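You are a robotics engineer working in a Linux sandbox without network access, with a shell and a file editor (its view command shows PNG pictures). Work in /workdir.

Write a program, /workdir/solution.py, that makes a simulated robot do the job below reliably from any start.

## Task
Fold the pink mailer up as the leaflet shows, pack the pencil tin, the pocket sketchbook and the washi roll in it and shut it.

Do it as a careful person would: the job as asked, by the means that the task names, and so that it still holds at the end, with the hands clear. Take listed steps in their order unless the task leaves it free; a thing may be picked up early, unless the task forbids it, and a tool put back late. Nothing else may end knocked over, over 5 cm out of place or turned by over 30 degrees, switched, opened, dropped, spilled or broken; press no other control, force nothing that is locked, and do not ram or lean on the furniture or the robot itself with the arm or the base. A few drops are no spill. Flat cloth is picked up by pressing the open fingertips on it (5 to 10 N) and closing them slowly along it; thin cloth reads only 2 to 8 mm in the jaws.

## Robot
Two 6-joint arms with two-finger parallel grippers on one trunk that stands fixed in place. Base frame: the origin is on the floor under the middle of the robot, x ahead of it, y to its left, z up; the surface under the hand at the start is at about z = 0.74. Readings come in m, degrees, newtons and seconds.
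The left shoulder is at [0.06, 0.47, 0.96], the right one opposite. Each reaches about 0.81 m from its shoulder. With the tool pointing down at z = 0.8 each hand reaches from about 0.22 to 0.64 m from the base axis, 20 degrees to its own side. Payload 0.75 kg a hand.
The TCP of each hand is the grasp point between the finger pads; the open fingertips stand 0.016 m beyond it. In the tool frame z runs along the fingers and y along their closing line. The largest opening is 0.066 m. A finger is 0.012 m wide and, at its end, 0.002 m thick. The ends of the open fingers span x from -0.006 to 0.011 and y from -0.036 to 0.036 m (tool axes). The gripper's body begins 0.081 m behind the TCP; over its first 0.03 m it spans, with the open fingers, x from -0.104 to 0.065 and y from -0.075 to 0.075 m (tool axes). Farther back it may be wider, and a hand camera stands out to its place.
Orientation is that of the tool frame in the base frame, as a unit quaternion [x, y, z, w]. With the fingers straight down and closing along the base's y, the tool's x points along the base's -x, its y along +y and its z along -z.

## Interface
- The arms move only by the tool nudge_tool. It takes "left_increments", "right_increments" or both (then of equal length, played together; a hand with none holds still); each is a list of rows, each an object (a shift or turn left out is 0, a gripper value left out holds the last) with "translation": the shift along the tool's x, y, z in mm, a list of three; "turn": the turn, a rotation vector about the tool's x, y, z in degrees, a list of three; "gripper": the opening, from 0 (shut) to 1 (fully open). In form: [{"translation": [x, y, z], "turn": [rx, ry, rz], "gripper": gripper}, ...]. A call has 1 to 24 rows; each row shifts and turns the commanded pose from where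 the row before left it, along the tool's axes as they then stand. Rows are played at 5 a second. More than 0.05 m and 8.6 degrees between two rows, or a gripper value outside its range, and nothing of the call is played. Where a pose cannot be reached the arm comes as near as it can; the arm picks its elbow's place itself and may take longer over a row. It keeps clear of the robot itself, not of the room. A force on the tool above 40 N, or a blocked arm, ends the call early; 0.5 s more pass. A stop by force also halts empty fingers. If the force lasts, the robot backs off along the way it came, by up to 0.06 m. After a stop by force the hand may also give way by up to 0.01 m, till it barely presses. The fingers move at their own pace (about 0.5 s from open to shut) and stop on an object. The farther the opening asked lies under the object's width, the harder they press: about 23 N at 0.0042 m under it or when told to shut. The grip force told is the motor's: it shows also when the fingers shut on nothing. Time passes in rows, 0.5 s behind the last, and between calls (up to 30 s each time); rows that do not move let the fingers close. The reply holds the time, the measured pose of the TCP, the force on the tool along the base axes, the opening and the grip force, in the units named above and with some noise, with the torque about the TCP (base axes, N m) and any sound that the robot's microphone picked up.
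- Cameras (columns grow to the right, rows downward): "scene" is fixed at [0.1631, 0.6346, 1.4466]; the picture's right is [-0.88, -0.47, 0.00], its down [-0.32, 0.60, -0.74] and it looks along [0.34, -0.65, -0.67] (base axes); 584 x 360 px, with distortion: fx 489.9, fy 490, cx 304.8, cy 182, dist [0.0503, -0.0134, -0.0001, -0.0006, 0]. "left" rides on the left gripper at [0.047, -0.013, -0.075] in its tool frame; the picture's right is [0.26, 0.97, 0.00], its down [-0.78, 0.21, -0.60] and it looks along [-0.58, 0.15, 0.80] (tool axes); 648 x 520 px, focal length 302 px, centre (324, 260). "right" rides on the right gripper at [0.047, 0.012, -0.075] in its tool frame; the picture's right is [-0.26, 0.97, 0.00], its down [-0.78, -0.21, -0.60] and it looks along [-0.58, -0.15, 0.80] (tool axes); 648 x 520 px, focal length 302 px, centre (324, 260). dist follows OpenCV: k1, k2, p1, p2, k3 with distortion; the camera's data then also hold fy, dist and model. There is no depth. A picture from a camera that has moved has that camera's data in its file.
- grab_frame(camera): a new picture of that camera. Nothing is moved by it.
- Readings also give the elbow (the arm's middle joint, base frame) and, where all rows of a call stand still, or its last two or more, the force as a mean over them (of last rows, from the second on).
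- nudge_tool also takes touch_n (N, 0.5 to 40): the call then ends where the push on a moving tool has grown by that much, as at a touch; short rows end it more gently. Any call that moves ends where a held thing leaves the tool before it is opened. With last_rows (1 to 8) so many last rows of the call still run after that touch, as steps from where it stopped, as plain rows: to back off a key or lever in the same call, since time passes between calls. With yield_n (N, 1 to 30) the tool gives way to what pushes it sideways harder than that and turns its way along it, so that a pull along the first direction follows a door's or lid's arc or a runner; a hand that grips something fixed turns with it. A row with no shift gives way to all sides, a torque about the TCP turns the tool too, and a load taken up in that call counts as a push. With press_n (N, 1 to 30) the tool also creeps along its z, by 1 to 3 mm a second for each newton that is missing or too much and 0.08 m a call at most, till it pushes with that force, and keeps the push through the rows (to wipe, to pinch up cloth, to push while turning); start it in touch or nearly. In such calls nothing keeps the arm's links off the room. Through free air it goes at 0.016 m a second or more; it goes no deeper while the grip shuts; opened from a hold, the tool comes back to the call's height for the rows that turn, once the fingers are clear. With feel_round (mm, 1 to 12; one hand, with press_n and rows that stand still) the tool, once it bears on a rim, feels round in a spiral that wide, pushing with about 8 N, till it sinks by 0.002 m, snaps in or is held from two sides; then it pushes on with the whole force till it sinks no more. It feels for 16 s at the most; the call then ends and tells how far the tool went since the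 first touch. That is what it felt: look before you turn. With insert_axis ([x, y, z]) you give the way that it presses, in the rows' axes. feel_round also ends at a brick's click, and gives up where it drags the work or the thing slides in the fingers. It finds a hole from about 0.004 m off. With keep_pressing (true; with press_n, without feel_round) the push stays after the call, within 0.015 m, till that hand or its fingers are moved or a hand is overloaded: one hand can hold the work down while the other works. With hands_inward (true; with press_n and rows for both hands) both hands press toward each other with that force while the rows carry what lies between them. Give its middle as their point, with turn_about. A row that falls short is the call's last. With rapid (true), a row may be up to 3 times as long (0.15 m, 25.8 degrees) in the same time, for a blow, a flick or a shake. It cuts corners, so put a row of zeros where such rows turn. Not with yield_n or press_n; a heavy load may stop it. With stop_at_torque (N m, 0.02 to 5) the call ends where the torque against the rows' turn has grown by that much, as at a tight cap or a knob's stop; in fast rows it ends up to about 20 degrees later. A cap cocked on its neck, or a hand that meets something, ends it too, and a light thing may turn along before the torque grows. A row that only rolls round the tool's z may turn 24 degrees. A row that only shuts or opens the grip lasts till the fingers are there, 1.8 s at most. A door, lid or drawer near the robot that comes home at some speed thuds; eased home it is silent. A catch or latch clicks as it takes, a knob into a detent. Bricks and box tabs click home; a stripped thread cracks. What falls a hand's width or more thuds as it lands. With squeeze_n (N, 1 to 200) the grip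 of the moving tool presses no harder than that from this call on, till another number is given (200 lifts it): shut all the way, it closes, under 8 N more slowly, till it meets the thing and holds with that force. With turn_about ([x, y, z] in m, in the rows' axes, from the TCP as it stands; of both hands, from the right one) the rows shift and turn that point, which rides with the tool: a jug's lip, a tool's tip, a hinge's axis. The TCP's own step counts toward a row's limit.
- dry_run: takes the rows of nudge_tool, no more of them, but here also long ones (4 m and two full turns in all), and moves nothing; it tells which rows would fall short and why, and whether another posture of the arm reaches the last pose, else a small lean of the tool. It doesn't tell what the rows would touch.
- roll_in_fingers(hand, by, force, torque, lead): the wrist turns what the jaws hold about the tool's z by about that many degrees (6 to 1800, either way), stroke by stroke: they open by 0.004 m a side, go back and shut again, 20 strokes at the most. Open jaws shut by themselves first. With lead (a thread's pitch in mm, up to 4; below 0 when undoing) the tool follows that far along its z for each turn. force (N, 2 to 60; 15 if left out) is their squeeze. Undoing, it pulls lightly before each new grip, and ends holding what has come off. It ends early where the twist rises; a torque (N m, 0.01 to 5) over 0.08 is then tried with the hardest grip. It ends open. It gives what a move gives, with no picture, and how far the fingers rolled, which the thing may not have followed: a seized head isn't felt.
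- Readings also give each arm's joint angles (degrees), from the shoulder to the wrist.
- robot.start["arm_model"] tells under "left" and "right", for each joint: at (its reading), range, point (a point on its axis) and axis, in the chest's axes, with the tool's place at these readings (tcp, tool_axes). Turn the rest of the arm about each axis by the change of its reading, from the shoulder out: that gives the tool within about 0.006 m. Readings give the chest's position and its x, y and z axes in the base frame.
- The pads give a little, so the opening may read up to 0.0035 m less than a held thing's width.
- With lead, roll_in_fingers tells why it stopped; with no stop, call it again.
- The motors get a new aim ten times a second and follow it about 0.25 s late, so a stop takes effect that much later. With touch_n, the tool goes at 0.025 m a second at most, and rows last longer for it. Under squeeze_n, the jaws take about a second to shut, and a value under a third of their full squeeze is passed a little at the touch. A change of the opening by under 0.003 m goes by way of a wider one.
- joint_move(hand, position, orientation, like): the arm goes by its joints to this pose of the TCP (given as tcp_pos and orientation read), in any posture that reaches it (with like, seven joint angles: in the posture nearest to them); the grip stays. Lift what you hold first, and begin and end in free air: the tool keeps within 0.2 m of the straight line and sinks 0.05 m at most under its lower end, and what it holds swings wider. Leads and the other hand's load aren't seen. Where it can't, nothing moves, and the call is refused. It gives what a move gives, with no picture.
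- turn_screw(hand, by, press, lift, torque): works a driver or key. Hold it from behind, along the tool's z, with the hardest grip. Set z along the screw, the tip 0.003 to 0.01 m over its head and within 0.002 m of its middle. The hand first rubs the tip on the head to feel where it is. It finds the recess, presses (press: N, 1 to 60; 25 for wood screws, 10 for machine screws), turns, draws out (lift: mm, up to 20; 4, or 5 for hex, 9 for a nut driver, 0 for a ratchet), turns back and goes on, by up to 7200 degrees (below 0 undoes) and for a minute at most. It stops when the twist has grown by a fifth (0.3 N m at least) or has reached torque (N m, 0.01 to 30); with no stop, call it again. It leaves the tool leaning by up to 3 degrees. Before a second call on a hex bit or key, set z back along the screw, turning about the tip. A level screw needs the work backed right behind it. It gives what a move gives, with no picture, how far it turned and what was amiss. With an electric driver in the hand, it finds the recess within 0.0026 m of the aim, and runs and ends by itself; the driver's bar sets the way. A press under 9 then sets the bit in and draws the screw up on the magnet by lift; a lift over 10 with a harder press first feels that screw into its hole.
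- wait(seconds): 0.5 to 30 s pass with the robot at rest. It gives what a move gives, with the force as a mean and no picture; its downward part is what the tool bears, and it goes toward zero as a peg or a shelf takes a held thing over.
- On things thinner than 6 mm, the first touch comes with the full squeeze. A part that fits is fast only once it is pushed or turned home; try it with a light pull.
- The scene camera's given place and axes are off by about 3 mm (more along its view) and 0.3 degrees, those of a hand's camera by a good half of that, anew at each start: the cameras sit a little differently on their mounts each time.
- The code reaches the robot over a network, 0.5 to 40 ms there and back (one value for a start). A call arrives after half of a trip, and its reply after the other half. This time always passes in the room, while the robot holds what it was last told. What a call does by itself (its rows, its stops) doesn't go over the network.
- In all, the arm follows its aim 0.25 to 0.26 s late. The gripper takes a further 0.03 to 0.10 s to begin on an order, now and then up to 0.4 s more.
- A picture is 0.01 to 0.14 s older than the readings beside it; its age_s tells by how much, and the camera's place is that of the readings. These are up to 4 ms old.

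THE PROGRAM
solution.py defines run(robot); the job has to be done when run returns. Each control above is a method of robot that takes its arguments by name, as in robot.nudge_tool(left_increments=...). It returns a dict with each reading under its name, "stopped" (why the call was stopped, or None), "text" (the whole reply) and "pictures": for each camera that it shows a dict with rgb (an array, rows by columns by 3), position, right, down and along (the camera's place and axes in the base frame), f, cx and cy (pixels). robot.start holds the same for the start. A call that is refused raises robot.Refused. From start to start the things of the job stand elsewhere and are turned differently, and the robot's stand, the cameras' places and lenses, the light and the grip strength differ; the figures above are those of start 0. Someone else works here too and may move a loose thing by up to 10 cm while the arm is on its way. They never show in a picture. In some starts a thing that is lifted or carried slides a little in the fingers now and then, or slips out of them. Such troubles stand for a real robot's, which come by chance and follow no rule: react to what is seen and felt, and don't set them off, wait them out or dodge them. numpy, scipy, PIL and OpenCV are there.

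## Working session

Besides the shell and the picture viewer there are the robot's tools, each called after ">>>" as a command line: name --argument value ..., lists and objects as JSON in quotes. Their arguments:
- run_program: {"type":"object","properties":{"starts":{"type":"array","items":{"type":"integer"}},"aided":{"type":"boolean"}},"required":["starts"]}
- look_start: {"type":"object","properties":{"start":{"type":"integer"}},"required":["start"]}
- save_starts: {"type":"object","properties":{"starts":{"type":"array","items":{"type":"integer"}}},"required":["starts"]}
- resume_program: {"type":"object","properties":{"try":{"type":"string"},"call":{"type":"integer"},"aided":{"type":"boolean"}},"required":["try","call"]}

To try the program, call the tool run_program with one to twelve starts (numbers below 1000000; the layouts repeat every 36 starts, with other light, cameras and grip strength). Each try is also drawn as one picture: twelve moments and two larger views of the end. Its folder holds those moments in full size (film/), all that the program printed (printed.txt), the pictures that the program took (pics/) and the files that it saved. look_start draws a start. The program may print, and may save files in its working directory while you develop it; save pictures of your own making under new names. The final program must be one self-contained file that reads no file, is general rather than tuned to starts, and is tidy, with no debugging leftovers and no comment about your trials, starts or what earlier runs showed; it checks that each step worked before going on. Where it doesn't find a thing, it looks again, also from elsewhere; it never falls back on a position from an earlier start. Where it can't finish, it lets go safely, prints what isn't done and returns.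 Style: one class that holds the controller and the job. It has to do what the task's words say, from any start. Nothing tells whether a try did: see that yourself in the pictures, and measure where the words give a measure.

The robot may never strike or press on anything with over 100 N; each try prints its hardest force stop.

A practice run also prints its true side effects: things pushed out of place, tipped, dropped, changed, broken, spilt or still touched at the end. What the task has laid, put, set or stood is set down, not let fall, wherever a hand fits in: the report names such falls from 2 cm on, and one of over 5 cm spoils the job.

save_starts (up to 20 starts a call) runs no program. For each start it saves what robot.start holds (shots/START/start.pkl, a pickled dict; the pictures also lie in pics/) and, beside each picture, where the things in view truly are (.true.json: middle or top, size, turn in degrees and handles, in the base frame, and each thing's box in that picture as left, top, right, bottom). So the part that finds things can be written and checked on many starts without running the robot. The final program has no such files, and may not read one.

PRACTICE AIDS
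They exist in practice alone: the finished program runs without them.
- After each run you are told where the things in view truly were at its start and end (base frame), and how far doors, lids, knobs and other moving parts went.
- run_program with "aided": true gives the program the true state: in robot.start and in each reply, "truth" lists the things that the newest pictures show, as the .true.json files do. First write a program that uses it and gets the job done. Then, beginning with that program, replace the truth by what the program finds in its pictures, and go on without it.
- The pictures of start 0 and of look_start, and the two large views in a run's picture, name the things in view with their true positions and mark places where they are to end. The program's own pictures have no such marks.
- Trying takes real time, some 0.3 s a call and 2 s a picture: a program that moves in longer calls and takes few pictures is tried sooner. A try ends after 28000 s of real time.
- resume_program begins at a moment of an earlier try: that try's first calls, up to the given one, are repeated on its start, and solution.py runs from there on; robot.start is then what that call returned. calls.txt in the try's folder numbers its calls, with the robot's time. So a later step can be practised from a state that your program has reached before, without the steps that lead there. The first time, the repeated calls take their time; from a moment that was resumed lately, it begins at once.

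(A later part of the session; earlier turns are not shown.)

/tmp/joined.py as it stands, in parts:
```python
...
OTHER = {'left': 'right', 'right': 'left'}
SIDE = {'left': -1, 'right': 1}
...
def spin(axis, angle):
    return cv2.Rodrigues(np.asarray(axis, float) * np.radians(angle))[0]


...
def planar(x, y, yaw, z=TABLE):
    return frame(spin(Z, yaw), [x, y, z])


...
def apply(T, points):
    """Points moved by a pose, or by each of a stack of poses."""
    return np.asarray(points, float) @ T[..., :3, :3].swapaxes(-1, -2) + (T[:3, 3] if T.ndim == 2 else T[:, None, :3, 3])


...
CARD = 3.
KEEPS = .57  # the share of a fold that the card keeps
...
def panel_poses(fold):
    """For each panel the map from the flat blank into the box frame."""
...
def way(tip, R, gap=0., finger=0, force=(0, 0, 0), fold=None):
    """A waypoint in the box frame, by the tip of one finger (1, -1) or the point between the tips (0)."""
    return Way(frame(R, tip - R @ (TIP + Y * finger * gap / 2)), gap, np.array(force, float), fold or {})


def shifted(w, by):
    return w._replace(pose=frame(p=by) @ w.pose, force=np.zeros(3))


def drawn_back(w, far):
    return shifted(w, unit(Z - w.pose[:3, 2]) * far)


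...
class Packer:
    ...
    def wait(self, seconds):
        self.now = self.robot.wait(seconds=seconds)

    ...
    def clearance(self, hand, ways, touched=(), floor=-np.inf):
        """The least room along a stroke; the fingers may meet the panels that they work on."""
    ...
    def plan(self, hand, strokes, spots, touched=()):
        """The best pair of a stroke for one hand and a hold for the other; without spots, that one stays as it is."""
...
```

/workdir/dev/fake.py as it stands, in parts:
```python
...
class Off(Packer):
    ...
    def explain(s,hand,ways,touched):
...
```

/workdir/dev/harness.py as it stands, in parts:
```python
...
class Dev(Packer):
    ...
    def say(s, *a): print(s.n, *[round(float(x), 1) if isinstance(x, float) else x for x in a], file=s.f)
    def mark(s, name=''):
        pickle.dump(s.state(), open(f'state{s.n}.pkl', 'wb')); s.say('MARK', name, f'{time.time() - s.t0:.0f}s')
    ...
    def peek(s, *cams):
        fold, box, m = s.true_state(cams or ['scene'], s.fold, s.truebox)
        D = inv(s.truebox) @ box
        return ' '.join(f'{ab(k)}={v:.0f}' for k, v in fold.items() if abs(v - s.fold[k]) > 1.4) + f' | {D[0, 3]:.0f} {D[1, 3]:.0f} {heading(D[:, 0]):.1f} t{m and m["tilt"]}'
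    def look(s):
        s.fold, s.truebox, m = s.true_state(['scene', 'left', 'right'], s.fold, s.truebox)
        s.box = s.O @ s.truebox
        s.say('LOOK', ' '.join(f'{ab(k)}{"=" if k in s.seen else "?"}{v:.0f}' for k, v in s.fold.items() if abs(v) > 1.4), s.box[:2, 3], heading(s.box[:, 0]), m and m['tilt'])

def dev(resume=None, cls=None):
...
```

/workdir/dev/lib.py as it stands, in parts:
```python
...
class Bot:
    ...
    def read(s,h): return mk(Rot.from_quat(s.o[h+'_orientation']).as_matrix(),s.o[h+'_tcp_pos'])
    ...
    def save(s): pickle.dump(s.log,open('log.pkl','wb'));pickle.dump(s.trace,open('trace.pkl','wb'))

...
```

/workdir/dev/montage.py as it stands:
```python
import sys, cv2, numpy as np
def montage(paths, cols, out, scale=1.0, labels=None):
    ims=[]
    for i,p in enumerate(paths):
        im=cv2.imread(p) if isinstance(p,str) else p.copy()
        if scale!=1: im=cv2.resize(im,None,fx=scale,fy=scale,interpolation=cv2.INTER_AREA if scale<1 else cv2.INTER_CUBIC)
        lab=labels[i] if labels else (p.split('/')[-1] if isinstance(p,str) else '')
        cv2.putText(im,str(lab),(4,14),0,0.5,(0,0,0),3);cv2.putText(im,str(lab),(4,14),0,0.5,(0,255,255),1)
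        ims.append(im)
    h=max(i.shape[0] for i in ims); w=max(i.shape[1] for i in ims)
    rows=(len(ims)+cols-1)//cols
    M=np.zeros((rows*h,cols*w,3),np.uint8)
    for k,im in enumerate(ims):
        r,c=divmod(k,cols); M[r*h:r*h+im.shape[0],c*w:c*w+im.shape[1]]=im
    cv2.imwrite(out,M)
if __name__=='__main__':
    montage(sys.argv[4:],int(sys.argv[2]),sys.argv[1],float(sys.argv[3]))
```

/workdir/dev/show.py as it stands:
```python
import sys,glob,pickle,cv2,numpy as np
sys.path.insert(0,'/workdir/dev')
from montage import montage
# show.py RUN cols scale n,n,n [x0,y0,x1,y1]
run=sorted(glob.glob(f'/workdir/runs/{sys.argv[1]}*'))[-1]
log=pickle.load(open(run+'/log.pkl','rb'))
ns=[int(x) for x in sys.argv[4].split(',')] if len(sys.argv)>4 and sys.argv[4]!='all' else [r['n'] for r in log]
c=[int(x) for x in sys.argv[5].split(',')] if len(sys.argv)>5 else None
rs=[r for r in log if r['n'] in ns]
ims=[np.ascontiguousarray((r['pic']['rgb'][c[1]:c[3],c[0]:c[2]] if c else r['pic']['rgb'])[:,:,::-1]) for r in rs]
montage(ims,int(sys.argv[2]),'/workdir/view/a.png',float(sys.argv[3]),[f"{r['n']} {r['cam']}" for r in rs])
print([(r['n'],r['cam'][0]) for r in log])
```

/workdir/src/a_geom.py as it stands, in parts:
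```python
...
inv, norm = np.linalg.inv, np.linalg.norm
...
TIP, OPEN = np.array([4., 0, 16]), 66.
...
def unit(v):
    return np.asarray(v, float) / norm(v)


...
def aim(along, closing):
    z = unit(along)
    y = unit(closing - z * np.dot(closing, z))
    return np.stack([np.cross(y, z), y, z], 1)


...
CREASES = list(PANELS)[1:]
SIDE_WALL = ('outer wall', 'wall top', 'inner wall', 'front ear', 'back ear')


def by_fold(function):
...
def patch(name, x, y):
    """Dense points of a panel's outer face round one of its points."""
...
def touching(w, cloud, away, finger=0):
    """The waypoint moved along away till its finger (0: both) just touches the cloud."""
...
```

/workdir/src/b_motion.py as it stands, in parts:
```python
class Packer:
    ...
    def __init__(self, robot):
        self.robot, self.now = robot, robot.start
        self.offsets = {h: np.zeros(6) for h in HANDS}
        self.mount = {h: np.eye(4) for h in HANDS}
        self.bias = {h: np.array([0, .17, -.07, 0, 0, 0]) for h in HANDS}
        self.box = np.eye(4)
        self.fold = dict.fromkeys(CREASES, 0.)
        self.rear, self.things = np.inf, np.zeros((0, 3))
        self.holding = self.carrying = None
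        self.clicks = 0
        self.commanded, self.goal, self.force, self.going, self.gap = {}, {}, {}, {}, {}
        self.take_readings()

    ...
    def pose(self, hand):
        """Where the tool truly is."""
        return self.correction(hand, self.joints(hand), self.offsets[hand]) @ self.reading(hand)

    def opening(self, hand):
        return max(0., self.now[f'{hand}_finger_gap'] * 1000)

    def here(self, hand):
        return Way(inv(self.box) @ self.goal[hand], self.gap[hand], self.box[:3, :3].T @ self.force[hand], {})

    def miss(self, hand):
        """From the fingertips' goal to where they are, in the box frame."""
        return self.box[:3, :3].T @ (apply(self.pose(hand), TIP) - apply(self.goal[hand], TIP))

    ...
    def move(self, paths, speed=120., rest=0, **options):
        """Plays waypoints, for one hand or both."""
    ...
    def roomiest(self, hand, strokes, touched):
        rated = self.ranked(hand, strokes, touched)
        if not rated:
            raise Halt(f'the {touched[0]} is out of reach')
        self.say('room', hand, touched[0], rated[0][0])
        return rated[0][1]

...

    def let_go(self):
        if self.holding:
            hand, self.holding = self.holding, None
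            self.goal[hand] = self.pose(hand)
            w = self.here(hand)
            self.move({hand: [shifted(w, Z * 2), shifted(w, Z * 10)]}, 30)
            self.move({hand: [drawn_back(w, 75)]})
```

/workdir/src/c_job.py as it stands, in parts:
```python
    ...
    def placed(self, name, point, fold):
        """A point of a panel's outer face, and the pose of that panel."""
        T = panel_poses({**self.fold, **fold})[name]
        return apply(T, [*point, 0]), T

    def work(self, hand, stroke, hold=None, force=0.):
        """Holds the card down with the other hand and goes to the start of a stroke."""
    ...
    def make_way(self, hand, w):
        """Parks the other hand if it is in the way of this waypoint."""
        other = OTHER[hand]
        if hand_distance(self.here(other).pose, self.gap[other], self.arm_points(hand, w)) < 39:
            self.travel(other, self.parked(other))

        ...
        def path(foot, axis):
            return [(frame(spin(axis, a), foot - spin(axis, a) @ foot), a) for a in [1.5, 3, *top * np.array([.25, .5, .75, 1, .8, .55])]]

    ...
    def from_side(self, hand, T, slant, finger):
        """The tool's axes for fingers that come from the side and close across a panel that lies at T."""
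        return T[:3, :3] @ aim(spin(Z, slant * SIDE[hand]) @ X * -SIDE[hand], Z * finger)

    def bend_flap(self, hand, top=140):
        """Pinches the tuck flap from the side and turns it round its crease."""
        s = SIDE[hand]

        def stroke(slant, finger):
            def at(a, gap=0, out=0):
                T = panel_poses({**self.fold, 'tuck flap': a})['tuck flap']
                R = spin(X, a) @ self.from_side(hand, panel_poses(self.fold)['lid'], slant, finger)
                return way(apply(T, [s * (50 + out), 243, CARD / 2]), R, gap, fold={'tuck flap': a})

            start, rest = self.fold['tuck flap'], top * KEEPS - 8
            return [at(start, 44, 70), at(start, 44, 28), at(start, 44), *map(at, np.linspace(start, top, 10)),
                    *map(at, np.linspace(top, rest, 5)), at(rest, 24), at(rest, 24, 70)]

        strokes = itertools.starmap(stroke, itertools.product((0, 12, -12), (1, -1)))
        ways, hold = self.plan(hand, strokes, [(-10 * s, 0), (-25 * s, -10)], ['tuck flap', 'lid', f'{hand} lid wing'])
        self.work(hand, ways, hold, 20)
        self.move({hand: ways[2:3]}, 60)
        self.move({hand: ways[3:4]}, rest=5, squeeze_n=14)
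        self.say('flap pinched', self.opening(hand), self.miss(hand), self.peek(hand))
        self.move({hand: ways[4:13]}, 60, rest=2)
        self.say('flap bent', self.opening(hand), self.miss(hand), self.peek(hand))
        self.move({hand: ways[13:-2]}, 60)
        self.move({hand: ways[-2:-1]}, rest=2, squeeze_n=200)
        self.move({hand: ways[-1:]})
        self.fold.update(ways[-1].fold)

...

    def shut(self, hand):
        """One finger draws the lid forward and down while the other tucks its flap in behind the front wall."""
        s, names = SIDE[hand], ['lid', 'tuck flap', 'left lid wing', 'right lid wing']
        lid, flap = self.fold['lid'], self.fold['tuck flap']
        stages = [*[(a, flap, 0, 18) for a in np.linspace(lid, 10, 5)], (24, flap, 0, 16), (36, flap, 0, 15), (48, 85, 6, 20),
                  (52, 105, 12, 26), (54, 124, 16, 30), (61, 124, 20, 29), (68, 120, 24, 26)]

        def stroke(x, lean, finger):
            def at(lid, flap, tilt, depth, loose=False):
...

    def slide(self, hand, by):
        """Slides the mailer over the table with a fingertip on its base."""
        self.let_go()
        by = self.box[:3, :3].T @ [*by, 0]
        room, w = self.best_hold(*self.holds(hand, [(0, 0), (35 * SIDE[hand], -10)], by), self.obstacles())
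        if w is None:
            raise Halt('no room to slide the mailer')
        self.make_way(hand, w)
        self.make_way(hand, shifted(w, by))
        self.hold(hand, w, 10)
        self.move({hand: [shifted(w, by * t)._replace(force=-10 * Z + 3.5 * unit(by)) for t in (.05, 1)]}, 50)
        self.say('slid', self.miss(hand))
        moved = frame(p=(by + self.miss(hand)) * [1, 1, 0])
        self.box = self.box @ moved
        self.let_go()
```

```bash
cd /workdir; python - <<'E'
p='src/c_job.py'; t=open(p).read()
old=t[t.index("    def bend_flap("):t.index("    def shut(")]
new='''    def hold_lid(self, hand):
        """Pinches the lid from the side, across its flat wing."""
        s, name, T = SIDE[hand], f'{hand} lid wing', panel_poses(self.fold)['lid']
        self.let_go()

        def stroke(slant, finger):
            R = self.from_side(hand, T, slant, finger)
            grip = way(apply(T, [52 * s, 160, CARD / 2]), R, 56)
            return [shifted(grip, -far * R[:, 2]) for far in (125, 90, 45, 0)]

        ways = self.roomiest(hand, itertools.starmap(stroke, itertools.product((12, 0, 24), (1, -1))), [name, 'lid'])
        self.make_way(hand, ways[-1])
        self.work(hand, ways)
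        self.move({hand: ways[2:]}, 80)
        self.move({hand: [ways[-1]._replace(gap=0)]}, rest=4)
        self.say('lid held', self.opening(hand), self.miss(hand), self.peek(hand))
        self.holding, self.way_out, self.fold[name] = hand, ways[::-1], 0.

    def bend_flap(self, hand, top=140):
        """Pinches the tuck flap from the side and turns it round its crease."""
        s = SIDE[hand]

        def stroke(slant, finger):
            def at(a, gap=0, out=0):
                T = panel_poses({**self.fold, 'tuck flap': a})['tuck flap']
                R = spin(X, a) @ self.from_side(hand, panel_poses(self.fold)['lid'], slant, finger)
                return way(apply(T, [s * (50 + out), 243, CARD / 2]), R, gap, fold={'tuck flap': a})

            start, rest = self.fold['tuck flap'], top * KEEPS - 8
            return [at(start, 44, 70), at(start, 44, 28), at(start, 44), *map(at, np.linspace(start, top, 10)),
                    *map(at, np.linspace(top, rest, 5)), at(rest, 24), at(rest, 24, 70)]

        strokes = itertools.starmap(stroke, itertools.product((0, 12, -12), (1, -1)))
        ways = self.roomiest(hand, strokes, ['tuck flap', 'lid', f'{hand} lid wing'])
        self.work(hand, ways)
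        self.move({hand: ways[2:3]}, 60)
        self.move({hand: ways[3:4]}, rest=5, squeeze_n=14)
        self.say('flap pinched', self.opening(hand), self.miss(hand), self.peek(hand))
        self.move({hand: ways[4:13]}, 60, rest=2)
        self.say('flap bent', self.opening(hand), self.miss(hand), self.peek(hand))
        self.move({hand: ways[13:-2]}, 60)
        self.move({hand: ways[-2:-1]}, rest=2, squeeze_n=200)
        self.move({hand: ways[-1:]})
        self.fold.update(ways[-1].fold)

    def fold_wing(self, hand):
        """One finger takes the wing round while the other goes behind the lid; then the two press it flat and hold the lid."""
        s, name, T = SIDE[hand], f'{hand} lid wing', panel_poses(self.fold)['lid']

        def stroke(slant, finger):
            R = self.from_side(hand, T, slant, finger)

            def at(x, z, a, gap=46, load=0):
                force = T[:3, :3] @ spin(Y, -s * a) @ Z * load
                return way(apply(T, [s * (72 + x), 168 + max(0, x - 10) * np.tan(np.radians(slant)), z]), R, gap, finger, force, {name: a})

            arc = [at(38 * np.cos(np.radians(a)), 38 * np.sin(np.radians(a)), a, load=1.3 * (a > 0)) for a in np.linspace(-25, 90, 7)]
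            return [at(105, -18, 0), at(66, -18, 0), *arc, at(-26, 36, 126, load=1.7), at(-50, 32, 146, 42, 1.5), at(-50, 4, 178, 0),
                    at(-50, 32, 146, 42), at(-24, 36, 122), at(10, 36, 92), at(70, 36, 92)]

        strokes = itertools.starmap(stroke, itertools.product((12, 0, 24), (1, -1)))
        ways = self.roomiest(hand, strokes, [name, 'lid'])
        self.work(hand, ways)
        for w in ways[2:-5]:
            self.move({hand: [w]}, 70)
            self.say(w.fold[name], self.miss(hand), self.miss(OTHER[hand]), self.peek(hand))
        self.move({hand: ways[-5:-4]}, 50, rest=4)
        self.say('wing pressed', self.opening(hand), self.miss(hand), self.peek(hand))
        self.let_go()
        self.fold.update(ways[-1].fold)
        self.holding, self.way_out = hand, ways[-4:]

'''
t=t.replace(old,new)
open(p,'w').write(t)
p='src/b_motion.py'; t=open(p).read()
old=t[t.index("    def let_go("):]
new='''    def let_go(self):
        hand, ways = self.holding, self.way_out
        self.holding = self.way_out = None
        if ways:
            self.move({hand: ways[:1]}, 50, rest=2)
            self.move({hand: ways[1:]}, 70)
        elif hand:
            self.goal[hand] = self.pose(hand)
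            w = self.here(hand)
            self.move({hand: [shifted(w, Z * 2), shifted(w, Z * 10)]}, 30)
            self.move({hand: [drawn_back(w, 75)]})
'''
t=t.replace(old,new).replace("self.holding = self.carrying = None","self.holding = self.way_out = self.carrying = None")
open(p,'w').write(t)
E
cat > solution.py <<'E'
import sys; sys.path.insert(0,'/workdir/dev')
from harness import *
def job(s):
    s.hold_lid('left'); s.bend_flap('right'); s.look(); s.mark()
    s.fold_wing('right'); s.mark()
    s.fold_wing('left'); s.let_go(); s.look(); s.mark()
run=dev(('075_start29',476))(job)
E
```

```text
(no output)
```

>>> resume_program --try "075_start29" --call 476 --aided true

```text
start 29: the program ran to its end; ended at 903 s after 80 calls; force stops 0; side effects: none; picture: runs/077_start29/film.png
truly, at the start (base frame, m): pink mailer middle [0.366, -0.065, 0.741], turned -102.0 degrees; pencil tin middle [0.52, 0.273, 0.754], turned -90.0 degrees; pink mailer inside top [0.37, -0.066, 0.743], turned -102.0 degrees; pocket sketchbook middle [0.367, 0.285, 0.754], turned -11.0 degrees; washi roll middle [0.445, 0.279, 0.754], turned -95.0 degrees; pink mailer front wall middle [0.286, -0.048, 0.741], turned to 0.0 degrees (shut 90.0, open 0.0); pink mailer back wall middle [0.448, -0.083, 0.741], turned to -0.0 degrees (shut 90.0, open 0.0); pink mailer right outer wall middle [0.342, -0.178, 0.741], turned to -0.0 degrees (shut 90.0, open 0.0); pink mailer right front ear middle [0.265, -0.148, 0.741], turned to -0.0 degrees (shut 90.0, open 0.0); order board middle [0.445, 0.279, 0.745], turned -95.0 degrees; pink mailer left front ear middle [0.308, 0.052, 0.741], turned to -0.0 degrees (shut 90.0, open 0.0); pink mailer left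 outer wall middle [0.39, 0.047, 0.741], turned to -0.0 degrees (shut 90.0, open 0.0); pink mailer right back ear middle [0.425, -0.182, 0.741], turned to 0.0 degrees (shut 90.0, open 0.0); pink mailer right wall top middle [0.335, -0.212, 0.741], turned to -0.0 degrees (shut 90.0, open 0.0); pink mailer left back ear middle [0.468, 0.018, 0.741], turned to 0.0 degrees (shut 90.0, open 0.0); pink mailer left wall top middle [0.398, 0.081, 0.741], turned to -0.0 degrees (shut 90.0, open 0.0)
truly, at the end (base frame, m): pink mailer middle [0.398, -0.044, 0.741], turned -84.0 degrees; pencil tin middle [0.52, 0.273, 0.754], turned -90.0 degrees; pink mailer inside top [0.402, -0.043, 0.743], turned -84.0 degrees; pocket sketchbook middle [0.367, 0.285, 0.754], turned -11.0 degrees; washi roll middle [0.445, 0.279, 0.754], turned -95.0 degrees; pink mailer right lid wing middle [0.487, -0.11, 0.854], turned to 83.9 degrees (shut 90.0, open 0.0); pink mailer right wall top middle [0.406, -0.124, 0.805], turned to 80.0 degrees (shut 90.0, open 0.0); pink mailer right back ear middle [0.438, -0.12, 0.774], turned to 89.4 degrees (shut 90.0, open 0.0); pink mailer left lid wing middle [0.474, 0.032, 0.853], turned to 100.7 degrees (shut 90.0, open 0.0); pink mailer right outer wall middle [0.406, -0.127, 0.773], turned to 89.6 degrees (shut 90.0, open 0.0); pink mailer right inner wall middle [0.405, -0.12, 0.775], turned to 99.2 degrees (shut 90.0, open 0.0); pink mailer lid middle [0.495, -0.034, 0.836], turned to -42.6 degrees (shut 90.0, open 0.0); pink mailer tuck flap middle [0.523, -0.032, 0.895], turned to 69.8 degrees (shut 90.0, open 0.0); pink mailer left back ear middle [0.423, 0.039, 0.774], turned to 89.4 degrees (shut 90.0, open 0.0); pink mailer left wall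 top middle [0.39, 0.036, 0.805], turned to 83.6 degrees (shut 90.0, open 0.0); pink mailer back wall middle [0.453, -0.038, 0.773], turned to 82.8 degrees (shut 90.0, open 0.0)
truly, parts that move: pink mailer front wall turns from 90 (shut) to 0 (open) degrees: 0 at the start, 0 to 82.4 on the way, 82.4 at the end; pink mailer back wall turns from 90 (shut) to 0 (open) degrees: -0 at the start, -0 to 82.9 on the way, 82.8 at the end; pink mailer right outer wall turns from 90 (shut) to 0 (open) degrees: -0 at the start, -0 to 89.6 on the way, 89.6 at the end; pink mailer right front ear turns from 90 (shut) to 0 (open) degrees: -0 at the start, -0 to 89.4 on the way, 89.4 at the end; pink mailer left front ear turns from 90 (shut) to 0 (open) degrees: -0 at the start, -0 to 89.4 on the way, 89.4 at the end; pink mailer left outer wall turns from 90 (shut) to 0 (open) degrees: -0 at the start, -0 to 89.5 on the way, 89.5 at the end; pink mailer right back ear turns from 90 (shut) to 0 (open) degrees: 0 at the start, 0 to 89.4 on the way, 89.4 at the end; pink mailer right wall top turns from 90 (shut) to 0 (open) degrees: -0 at the start, -0 to 80.1 on the way, 80 at the end
```

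```bash
cd /workdir; ./o | grep -v -e force
```

```text
476 room left left lid wing 10.0
476 travel left 10 9 27
483 lid held 1.8 [ 0.8 0.5 -2. ] | -0 -0 0.0 t0
483 room right tuck flap 5.7
483 travel right 23 14 33
492 flap pinched 2.0 [-1.3 0.1 -1.5] | 1 0 -0.2 t1
495 flap bent 2.8 [1.3 0.7 4.3] L=-38 TF=133 RLW=-30 | 0 -4 -0.2 t5
501 LOOK FW?82 BW=83 L=-41 TF=70 LFE=89 LBE=89 LOW=90 LWT=84 LIW=96 RFE?89 RBE=89 RLW=-7 ROW?90 RWT=80 RIW?99 [379.5 -6.6] -87.8 3
501 MARK 44s
501 room right right lid wing 5.0
501 travel right 13 12 19
506 -25.0 [0.1 0.8 0.6] [ 1.9 0.8 -2.2] RLW=1 | 0 1 0.5 t4
508 -5.8 [-0.9 -0.2 -2.5] [ 2. 0.9 -2.2] RLW=11 | 0 1 1.0 t3
510 13.3 [-1.5 -1.3 -1.2] [ 2.1 0.7 -2.2] RLW=24 | 0 1 0.0 t3
512 32.5 [ 0.4 -0.7 -1.1] [ 2.4 -0.2 -2. ] RLW=36 | 1 -0 0.0 t3
514 51.7 [ 0.8 0.5 -0. ] [ 2.4 -0.2 -1.9] RLW=55 | 1 -0 0.0 t3
516 70.8 [ 1.1 1.5 -0. ] [ 2.4 -0.3 -2. ] RLW=73 | 0 -0 0.0 t3
518 90.0 [0.2 1.1 0.4] [ 1.8 0.7 -1.9] RLW=92 | -1 1 0.0 t3
520 126 [ 0.7 1.4 -0.3] [ 0.4 2.4 -2.3] RLW=124 | -2 2 0.0 t3
522 146 [-1.8 -1.7 -0.3] [ 0.2 2.7 -2.4] RLW=134 | -1 3 1.0 t4
524 wing pressed 8.7 [-5.2 -6.2 -2.7] RLW=172 | 16 -5 3.0 t4
526 MARK 69s
526 room left left lid wing 6.1
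526 travel left 10 9 3
531 -25.0 [ 1.9 -1.6 -1.2] [ 1.2 1.3 -1.8] RLW=172 | 21 7 3.0 t1
533 -5.8 [ 1.8 -1.7 -1.9] [ 1.2 1.3 -1.8] RLW=172 | 21 7 3.0 t1
535 13.3 [ 0.6 -1. -3.3] [ 1. 1. -1.6] LLW=10 RLW=172 | 21 8 4.0 t1
537 32.5 [-2.1 1.5 -3.8] [ 1.2 1. -1.5] LLW=15 RLW=172 | 21 7 5.0 t1
539 51.7 [-2.6 2.2 -2.6] [ 1.3 1.1 -1.4] LLW=28 RLW=172 | 21 5 5.0 t2
541 70.8 [-2.4 1. -3. ] [ 1.4 1.2 -1.4] LLW=44 RLW=172 | 21 6 6.0 t2
543 90.0 [-3. 2.6 -0.8] [ 4.4 3.7 -1.3] LLW=60 RLW=172 | 23 8 5.0 t2
545 126 [-4.3 4.6 -2.3] [ 6. 5.2 -1.6] LLW=97 RLW=172 | 25 10 5.0 t2
547 146 [ 0.9 -0.7 -3.5] [ 6. 5.5 -1.7] LLW=137 RLW=172 | 25 10 5.0 t2
549 wing pressed 6.1 [-0.2 0.2 -3.5] LLW=172 RLW=172 | 23 10 5.0 t2
556 LOOK FW?82 BW=83 L=-43 TF=70 LFE?89 LBE=89 LLW=101 LOW=90 LWT=84 LIW?96 RFE?89 RBE=89 RLW=84 ROW=90 RWT=80 RIW=99 [399. -38.5] -84.3 0
556 MARK 97s
556 MARK end 97s
```

```bash
cd /workdir; python - <<'E'
p='src/c_job.py'; t=open(p).read()
t=t.replace("""at(-26, 36, 126, load=1.7), at(-50, 32, 146, 42, 1.5), at(-50, 4, 178, 0),
                    at(-50, 32, 146, 42), at(-24, 36, 122), at(10, 36, 92), at(70, 36, 92)]""","""at(-26, 36, 126, load=1.7), at(-44, 34, 142, 42, 1.5),
                    at(-54, 21, 157, 25), at(-59, 10, 170, 0),
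                    at(-54, 21, 157, 25), at(-44, 34, 142, 42), at(-24, 36, 122), at(10, 36, 92), at(70, 36, 92)]""")
t=t.replace("""        for w in ways[2:-5]:
            self.move({hand: [w]}, 70)
            self.say(w.fold[name], self.miss(hand), self.miss(OTHER[hand]), self.peek(hand))
        self.move({hand: ways[-5:-4]}, 50, rest=4)
""","""        self.move({hand: ways[2:-7]}, 70)
        self.move({hand: ways[-7:-5]}, 30, rest=3)
""")
t=t.replace("self.holding, self.way_out = hand, ways[-4:]","self.holding, self.way_out = hand, ways[-5:]")
open(p,'w').write(t)
E
cat > solution.py <<'E'
import sys; sys.path.insert(0,'/workdir/dev')
from harness import *
def job(s):
    s.shut('right'); s.let_go(); s.wait(10); s.look()
run=dev(('077_start29',556))(job)
E
```

```text
(no output)
```

>>> resume_program --try "077_start29" --call 556 --aided true

```text
start 29: the program ran to its end; ended at 936 s after 42 calls; force stops 1, the hardest at 40 N; side effects: parcel lid is still touched; parcel flap is still touched; parcel left roll is still touched; picture: runs/078_start29/film.png
truly, at the start (base frame, m): pink mailer middle [0.366, -0.065, 0.741], turned -102.0 degrees; pencil tin middle [0.52, 0.273, 0.754], turned -90.0 degrees; pink mailer inside top [0.37, -0.066, 0.743], turned -102.0 degrees; pocket sketchbook middle [0.367, 0.285, 0.754], turned -11.0 degrees; washi roll middle [0.445, 0.279, 0.754], turned -95.0 degrees; pink mailer front wall middle [0.286, -0.048, 0.741], turned to 0.0 degrees (shut 90.0, open 0.0); pink mailer back wall middle [0.448, -0.083, 0.741], turned to -0.0 degrees (shut 90.0, open 0.0); pink mailer right outer wall middle [0.342, -0.178, 0.741], turned to -0.0 degrees (shut 90.0, open 0.0); pink mailer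 right front ear middle [0.265, -0.148, 0.741], turned to -0.0 degrees (shut 90.0, open 0.0); order board middle [0.445, 0.279, 0.745], turned -95.0 degrees; pink mailer left front ear middle [0.308, 0.052, 0.741], turned to -0.0 degrees (shut 90.0, open 0.0); pink mailer left outer wall middle [0.39, 0.047, 0.741], turned to -0.0 degrees (shut 90.0, open 0.0); pink mailer right back ear middle [0.425, -0.182, 0.741], turned to 0.0 degrees (shut 90.0, open 0.0); pink mailer right wall top middle [0.335, -0.212, 0.741], turned to -0.0 degrees (shut 90.0, open 0.0); pink mailer left back ear middle [0.468, 0.018, 0.741], turned to 0.0 degrees (shut 90.0, open 0.0); pink mailer left wall top middle [0.398, 0.081, 0.741], turned to -0.0 degrees (shut 90.0, open 0.0)
truly, at the end (base frame, m): pink mailer middle [0.396, -0.044, 0.741], turned -85.0 degrees; pencil tin middle [0.52, 0.273, 0.754], turned -90.0 degrees; pocket sketchbook middle [0.367, 0.285, 0.754], turned -11.0 degrees; washi roll middle [0.445, 0.279, 0.754], turned -95.0 degrees; pink mailer left wall top middle [0.389, 0.035, 0.805], turned to 83.6 degrees (shut 90.0, open 0.0); pink mailer left lid wing middle [0.398, 0.024, 0.838], turned to 100.4 degrees (shut 90.0, open 0.0); pink mailer tuck flap middle [0.374, -0.046, 0.884], turned to 82.1 degrees (shut 90.0, open 0.0); pink mailer left inner wall middle [0.39, 0.032, 0.775], turned to 95.7 degrees (shut 90.0, open 0.0); pink mailer left outer wall middle [0.389, 0.039, 0.773], turned to 89.8 degrees (shut 90.0, open 0.0); pink mailer lid middle [0.424, -0.042, 0.849], turned to 26.2 degrees (shut 90.0, open 0.0); pink mailer right lid wing middle [0.41, -0.116, 0.838], turned to 87.9 degrees (shut 90.0, open 0.0); pink mailer left front ear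 middle [0.357, 0.032, 0.774], turned to 90.4 degrees (shut 90.0, open 0.0); pink mailer left back ear middle [0.418, 0.038, 0.771], turned to 89.5 degrees (shut 90.0, open 0.0); pink mailer right wall top middle [0.404, -0.124, 0.805], turned to 79.5 degrees (shut 90.0, open 0.0); pink mailer right inner wall middle [0.403, -0.121, 0.775], turned to 99.7 degrees (shut 90.0, open 0.0); pink mailer right front ear middle [0.371, -0.127, 0.774], turned to 89.4 degrees (shut 90.0, open 0.0)
truly, parts that move: pink mailer front wall turns from 90 (shut) to 0 (open) degrees: 0 at the start, 0 to 82.6 on the way, 82.6 at the end; pink mailer back wall turns from 90 (shut) to 0 (open) degrees: -0 at the start, -0 to 91.2 on the way, 91.2 at the end; pink mailer right outer wall turns from 90 (shut) to 0 (open) degrees: -0 at the start, -0 to 89.6 on the way, 89.6 at the end; pink mailer right front ear turns from 90 (shut) to 0 (open) degrees: -0 at the start, -0 to 89.4 on the way, 89.4 at the end; pink mailer left front ear turns from 90 (shut) to 0 (open) degrees: -0 at the start, -0 to 90.5 on the way, 90.4 at the end; pink mailer left outer wall turns from 90 (shut) to 0 (open) degrees: -0 at the start, -0 to 89.8 on the way, 89.8 at the end; pink mailer right back ear turns from 90 (shut) to 0 (open) degrees: 0 at the start, 0 to 89.4 on the way, 89.4 at the end; pink mailer right wall top turns from 90 (shut) to 0 (open) degrees: -0 at the start, -0 to 80.1 on the way, 79.5 at the end
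```

```bash
cd /workdir; ./o | grep -v -e force
```

```text
556 plan right -0.2 hold [-82. 0. 68.] [ 40.7 0. -91.4]
556 travel left 30 14 11
559 travel right 15 14 15
563 MARK 21s
565 [-43, 70, 83] 66 [-0.1 1.8 -0.7] | -0 0 0.0 t0
567 [-43, 70, 83] 66 [ 0.6 -0.3 -3.3] | -0 0 0.0 t0
569 [-29, 70, 84] 66 [ 2.1 0.9 -3.7] L=-29 | -0 0 0.0 t0
571 [-16, 70, 86] 66 [ 3.2 1.3 -3.1] L=-13 | -0 0 0.0 t0
573 [-3, 70, 88] 66 [ 3.3 1.6 -2.1] L=4 | 0 -0 -0.5 t0
575 [10, 70, 90] 66 [ 4.2 2.7 -1.4] BW=85 L=18 | -0 0 -0.0 t0
577 [24, 70, 90] 66 [ 4.5 3.1 -0.1] BW=87 L=27 TF=67 | -0 -0 -0.1 t0
579 [36, 70, 90] 64 [4.5 5.5 4.7] BW=89 L=31 TF=61 RLW=86 | -0 -0 -0.1 t0
581 [48, 85, 90] 45 [ 4.2 17.3 27.1] BW=91 L=18 TF=81 RLW=86 | -0 -0 -0.1 t0
583 [52, 105, 90] 40 [ 4.1 19.3 30.4] BW=91 L=16 TF=95 RLW=86 | -0 -0 -0.1 t0
585 [54, 124, 90] 33 [ 4. 17.3 27.9] BW=91 L=17 TF=104 RLW=86 | -0 -0 -0.1 t0
587 [61, 124, 90] 33 [ 4.5 19.4 25.9] L=21 TF=110 RLW=86 | -0 -0 -0.5 t0
589 [68, 120, 90] 33 [ 4.6 22.3 28.9] L=25 TF=112 RLW=86 | -0 -0 -0.5 t0
591 [70, 108, 90] 66 [ 3.4 21.3 21.1] L=39 TF=78 RLW=88 | 0 -1 -0.5 t0
593 [80, 98, 90] 66 [ 3. 33.9 34.6] L=34 TF=78 RLW=88 | 0 -1 -0.5 t0
595 [91, 90, 90] 66 [ 2.1 42.1 49.1] L=28 TF=80 RLW=88 | -0 -1 -0.5 t0
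597 5 [ 2.1 42.4 49.1] L=27 TF=80 RLW=88 | -0 -1 -0.5 t0
598 Traceback (most recent call last):
 File "/workdir/dev/harness.py", line 78, in run
 try: f(d)
 File "solution.py", line 4, in job
 s.shut('right'); s.let_go(); s.wait(10); s.look()
 File "/tmp/joined.py", line 995, in shut
 File "/tmp/joined.py", line 426, in move
 raise Halt(self.now['stopped'])

598 MARK end 78s
```

```bash
cd /workdir; python dev/show.py 078 4 0.52 565,571,575,577,579,581,585,591
```

```text
[(565, 'r'), (567, 'r'), (569, 'r'), (571, 'r'), (573, 'r'), (575, 'r'), (577, 'r'), (579, 'r'), (581, 'r'), (583, 'r'), (585, 'r'), (587, 'r'), (589, 'r'), (591, 'r'), (593, 'r'), (595, 'r'), (597, 'r')]
```

View /workdir/view/a.png

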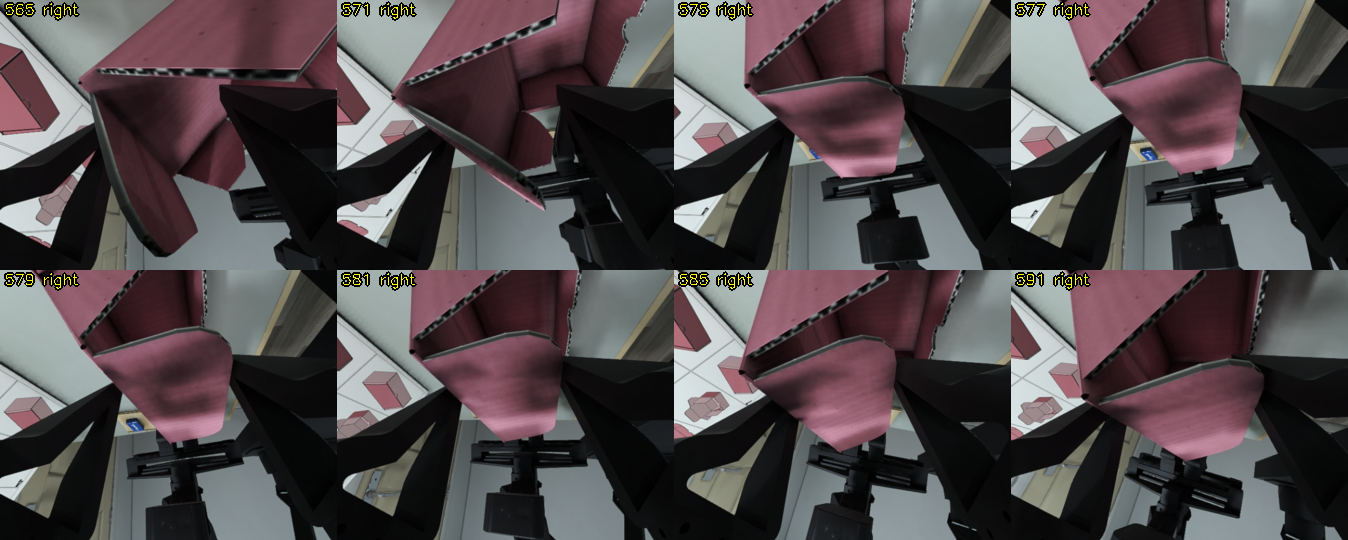

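```bash
cd /workdir; python - <<'E'
from PIL import Image
im=Image.open('runs/078_start29/film.png'); print(im.size); im.crop((0,400,1280,1000)).save('view/b.png')
E
```

```text
(1280, 1000)
```

View /workdir/view/b.png

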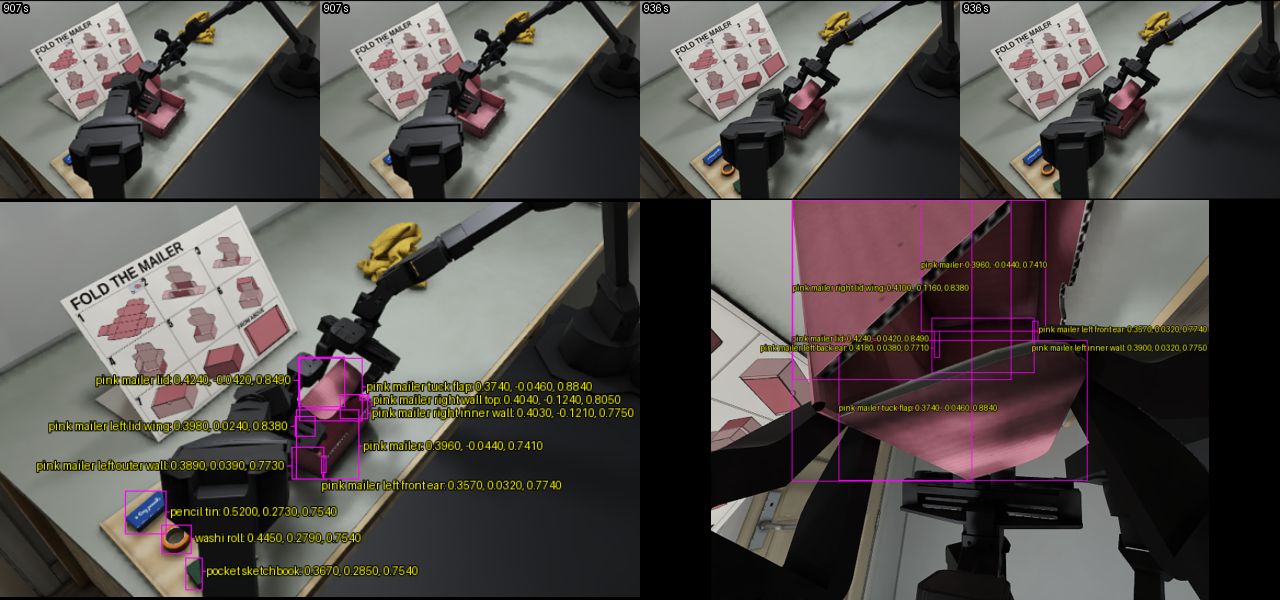

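```bash
cd /workdir; python - <<'E'
p='src/c_job.py'; t=open(p).read()
old=t[t.index("    def shut("):t.index("    def slide(")]
new='''    def lower_lid(self, hand, to=68):
        """Draws the lid forward from behind with shut fingers, so that its wings enter the box."""
        s, start = SIDE[hand], self.fold['lid']

        def stroke(x, lean, roll):
            def at(a):
                fold = {'lid': a, 'back wall': np.interp(a, (-30, 20), (self.fold['back wall'], 90))}
                corner, T = self.placed('lid', (x * s, 214.4), fold)
                R = aim(spin(Y, lean * s) @ -Z, spin(Z, roll) @ X)
                down = unit(R[:, 2] * np.interp(a, (0, 20), (1, 0)) - T[:3, 1] * np.interp(a, (0, 20), (0, 1)))
                return touching(way(corner + down * 30, R, force=T[:3, 2], fold=fold), apply(T, patch('lid', x * s, 198)),
                                unit(Y * np.interp(a, (0, 20), (1, 0)) - T[:3, 2] * np.interp(a, (0, 20), (0, 1))))

            ways = list(map(at, np.linspace(start, to, int((to - start) / 12) + 2)))
            near, back = shifted(ways[0], 10 * Y), [shifted(at(a), 0) for a in np.linspace(to, to - 40, 4)[1:]]
            return [shifted(near, -125 * near.pose[:3, 2]), shifted(near, -45 * near.pose[:3, 2]), near, *ways, *back, shifted(back[-1], 70 * Z)]

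        strokes = itertools.starmap(stroke, itertools.product((25, 40), (16, 24, 32, 8), (90, 270, 0, 180)))
        ways, hold = self.plan(hand, strokes, [(-82 * s, y, 66) for y in (0, -20)], LID)
        self.work(hand, ways, hold, 18)
        for w in ways[2:-4]:
            self.move({hand: [w]}, 60)
            self.say([round(v) for v in w.fold.values()], self.miss(hand), self.peek(hand))
        self.move({hand: ways[-4:]}, 50)
        self.fold.update(ways[-1].fold)

    def tuck(self, hand):
        """Two fingers straddle the lid's front edge, bend the flap in behind the front wall and bring the lid down."""
        s, lid, flap = SIDE[hand], self.fold['lid'], self.fold['tuck flap']
        stages = [*np.linspace((lid, flap), (52, 126), 6), (60, 126), (69, 122)]

        def stroke(x, lean, finger):
            def at(lid, flap, tilt=None):
                fold = {'lid': lid, 'tuck flap': flap, 'back wall': 90}
                rear, front = self.placed('lid', (x * s, 177), fold)[0], self.placed('tuck flap', (x * s, 247), fold)[0]
                across = unit(rear - front) if tilt is None else spin(X, tilt) @ Y
                R = aim(spin(across, lean * s) @ np.cross(across, X), across * finger)
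                return way(rear + R[:, 2] * -5.5 * np.sin(np.radians(lean)), R, norm(rear - front) if tilt is None else OPEN, finger, fold=fold)

            ways = list(itertools.starmap(at, stages)) + [at(71, 108, 24), at(80, 98, 14), at(91, 90, 6)]
            return [shifted(ways[0], -far * ways[0].pose[:3, 2]) for far in (70, 14)] + ways

        ways = self.roomiest(hand, itertools.starmap(stroke, itertools.product((20, 35), (8, 16, 24, 0), (1, -1))), LID)
        self.work(hand, ways)
        for w in ways[2:]:
            self.move({hand: [w]}, 50)
            self.say([round(v) for v in w.fold.values()], round(w.gap), self.miss(hand), self.peek(hand))
        for force in 5, 10:
            self.move({hand: [ways[-1]._replace(force=-force * Z)]}, 30, rest=2)
            self.say(force, self.miss(hand), self.peek(hand))
        self.move({hand: [shifted(ways[-1], 8 * Z), drawn_back(ways[-1], 70)]}, 50)
        self.fold.update(ways[-1].fold)

'''
t=t.replace(old,new)
open(p,'w').write(t)
p='src/a_geom.py'; t=open(p).read()
t=t.replace("'front ear', 'back ear')\n","'front ear', 'back ear')\nLID = ('lid', 'tuck flap', 'left lid wing', 'right lid wing')\n",1)
open(p,'w').write(t)
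E
cat > solution.py <<'E'
import sys; sys.path.insert(0,'/workdir/dev')
from harness import *
def job(s):
    s.lower_lid('right'); s.look(); s.mark(); s.tuck('right'); s.let_go(); s.wait(10); s.look()
run=dev(('077_start29',556))(job)
E
```

```text
(no output)
```

>>> resume_program --try "077_start29" --call 556 --aided true

```text
start 29: the program ran to its end; ended at 903 s after 0 calls; force stops 0; side effects: none; picture: runs/079_start29/film.png
truly, at the start (base frame, m): pink mailer middle [0.366, -0.065, 0.741], turned -102.0 degrees; pencil tin middle [0.52, 0.273, 0.754], turned -90.0 degrees; pink mailer inside top [0.37, -0.066, 0.743], turned -102.0 degrees; pocket sketchbook middle [0.367, 0.285, 0.754], turned -11.0 degrees; washi roll middle [0.445, 0.279, 0.754], turned -95.0 degrees; pink mailer front wall middle [0.286, -0.048, 0.741], turned to 0.0 degrees (shut 90.0, open 0.0); pink mailer back wall middle [0.448, -0.083, 0.741], turned to -0.0 degrees (shut 90.0, open 0.0); pink mailer right outer wall middle [0.342, -0.178, 0.741], turned to -0.0 degrees (shut 90.0, open 0.0); pink mailer right front ear middle [0.265, -0.148, 0.741], turned to -0.0 degrees (shut 90.0, open 0.0); order board middle [0.445, 0.279, 0.745], turned -95.0 degrees; pink mailer left front ear middle [0.308, 0.052, 0.741], turned to -0.0 degrees (shut 90.0, open 0.0); pink mailer left outer wall middle [0.39, 0.047, 0.741], turned to -0.0 degrees (shut 90.0, open 0.0); pink mailer right back ear middle [0.425, -0.182, 0.741], turned to 0.0 degrees (shut 90.0, open 0.0); pink mailer right wall top middle [0.335, -0.212, 0.741], turned to -0.0 degrees (shut 90.0, open 0.0); pink mailer left back ear middle [0.468, 0.018, 0.741], turned to 0.0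 degrees (shut 90.0, open 0.0); pink mailer left wall top middle [0.398, 0.081, 0.741], turned to -0.0 degrees (shut 90.0, open 0.0)
truly, at the end (base frame, m): pink mailer middle [0.398, -0.044, 0.741], turned -84.0 degrees; pencil tin middle [0.52, 0.273, 0.754], turned -90.0 degrees; pink mailer inside top [0.402, -0.043, 0.743], turned -84.0 degrees; pocket sketchbook middle [0.367, 0.285, 0.754], turned -11.0 degrees; washi roll middle [0.445, 0.279, 0.754], turned -95.0 degrees; pink mailer right lid wing middle [0.487, -0.11, 0.854], turned to 83.9 degrees (shut 90.0, open 0.0); pink mailer right wall top middle [0.406, -0.124, 0.805], turned to 80.0 degrees (shut 90.0, open 0.0); pink mailer right back ear middle [0.438, -0.12, 0.774], turned to 89.4 degrees (shut 90.0, open 0.0); pink mailer left lid wing middle [0.474, 0.032, 0.853], turned to 100.7 degrees (shut 90.0, open 0.0); pink mailer right outer wall middle [0.406, -0.127, 0.773], turned to 89.6 degrees (shut 90.0, open 0.0); pink mailer right inner wall middle [0.405, -0.12, 0.775], turned to 99.2 degrees (shut 90.0, open 0.0); pink mailer lid middle [0.495, -0.034, 0.836], turned to -42.6 degrees (shut 90.0, open 0.0); pink mailer tuck flap middle [0.523, -0.032, 0.895], turned to 69.8 degrees (shut 90.0, open 0.0); pink mailer left back ear middle [0.423, 0.039, 0.774], turned to 89.4 degrees (shut 90.0, open 0.0); pink mailer left wall top middle [0.39, 0.036, 0.805], turned to 83.6 degrees (shut 90.0, open 0.0); pink mailer back wall middle [0.453, -0.038, 0.773], turned to 82.8 degrees (shut 90.0, open 0.0)
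truly, parts that move: pink mailer front wall turns from 90 (shut) to 0 (open) degrees: 0 at the start, 0 to 0 on the way, 0 at the end; pink mailer back wall turns from 90 (shut) to 0 (open) degrees: -0 at the start, -0 to 82.8 on the way, 82.8 at the end; pink mailer right outer wall turns from 90 (shut) to 0 (open) degrees: -0 at the start, -0 to 89.6 on the way, 89.6 at the end; pink mailer right front ear turns from 90 (shut) to 0 (open) degrees: -0 at the start, -0 to -0 on the way, -0 at the end; pink mailer left front ear turns from 90 (shut) to 0 (open) degrees: -0 at the start, -0 to -0 on the way, -0 at the end; pink mailer left outer wall turns from 90 (shut) to 0 (open) degrees: -0 at the start, -0 to -0 on the way, -0 at the end; pink mailer right back ear turns from 90 (shut) to 0 (open) degrees: 0 at the start, 0 to 89.4 on the way, 89.4 at the end; pink mailer right wall top turns from 90 (shut) to 0 (open) degrees: -0 at the start, -0 to 80 on the way, 80 at the end
```

```bash
cd /workdir; ./o | grep -v -e force
```

```text
556 Traceback (most recent call last):
 File "/workdir/dev/harness.py", line 78, in run
 try: f(d)
 File "solution.py", line 4, in job
 s.lower_lid('right'); s.look(); s.mark(); s.tuck('right'); s.let_go(); s.wait(10); s.look()
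 File "/tmp/joined.py", line 983, in lower_lid
 ways, hold = self.plan(hand, strokes, [(-82 * s, y, 66) for y in (0, -20)], LID)
 File "/tmp/joined.py", line 567, in plan
 raise Halt('no room for the hands')
RuntimeError: no room for the hands

556 MARK end 0s
```

```bash
cd /workdir; cat > dev/t29.py <<'E'
from fake import *
Off.mark=lambda s,*a:None
Off.quiet+=('flap pinched','flap bent','wing pressed')
class O(Off):
    def say(s,*a):
        if isinstance(a[0],str): super().say(*a)
    def plan(s,hand,strokes,spots,touched=()):
        strokes=list(strokes)
        s.explain(hand,max(strokes,key=lambda k:s.clearance(hand,k,touched)),touched)
        return super().plan(hand,strokes,spots,touched)
o=O(planar(*map(float,sys.argv[1:4])),FW=83,BW=83,L=-43,LFE=89,LBE=89,RFE=89,RBE=89,LOW=90,LWT=85,LIW=95,ROW=90,RWT=85,RIW=95,RLW=88,LLW=95,TF=70)
for f in (lambda:o.lower_lid('right'),lambda:o.tuck('right')):
    try: f()
    except Halt as e: print('HALT',e)
E
cd dev; python t29.py 399 -38 -84; python t29.py 380 0 -90; python t29.py 340 0 -90
```

```text
    -25:reach2 -25:reach2 -25:reach2 -25:reach2 -25:reach2 -12:reach2 5:reach2 17:reach2 27:reach2 32:reach1 33:reach1 34:reach1 35:reach1 35:reach1 35:reach1 34:reach1 33:reach1 29:reach4 [-28.   0. -96.] [-28.   0. -96.] [-1.   0.   0.3]
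HALT no room for the hands
    -35:reach4 -32:reach4 -31:reach4 -28:reach4 -25:reach2 7:reach2 34:BL 11:reach4 -0:reach4 -7:reach4 -2:reach4 9:reach4 18:reach4 [-41. -90.  17.] [-41.  22. -89.] [ 0.9 -0.4  0.1]
HALT the lid is out of reach
    11:reach2 8:reach2 1:BTF 1:BTF 5:BTF 12:BTF 19:BTF 27:BTF 34:BTF 32:reach4 29:reach4 27:reach4 24:reach4 22:reach4 25:reach4 28:reach4 30:reach4 35:BBW [-53.   0. -85.] [-53.   0. -85.] [-0.8  0.   0.5]
plan right 1.5 hold [-82.   0.  68.] [ 40.7   0.  -91.4] (1.0s)
room right lid 1.3 (0.2s)
    9:reach4 17:reach4 19:reach4 21:hand 13:hand 10:hand 10:hand 11:hand 3:reach4 2:reach4 1:reach4 8:reach4 7:hand [-41. -45. -79.] [-41.  22. -89.] [ 0.9 -0.2 -0.4]
    13:reach5 13:reach5 9:BTF 4:BTF 10:BTF 14:reach5 15:reach5 15:reach5 14:reach5 13:reach5 13:reach5 12:reach5 11:reach5 9:reach5 11:reach5 12:reach5 13:reach5 21:reach5 [-53.   0. -85.] [-53.   0. -85.] [0. 1. 0.]
plan right 4.4 hold [-82.   0.  68.] [ 40.7   0.  -91.4] (1.1s)
room right lid 1.5 (0.3s)
    15:reach4 24:reach4 25:reach4 21:hand 13:hand 10:hand 10:hand 8:reach4 3:reach4 5:reach4 2:reach4 5:reach4 7:hand [-41. -45. -79.] [-41.  22. -89.] [ 0.9 -0.2 -0.4]
```

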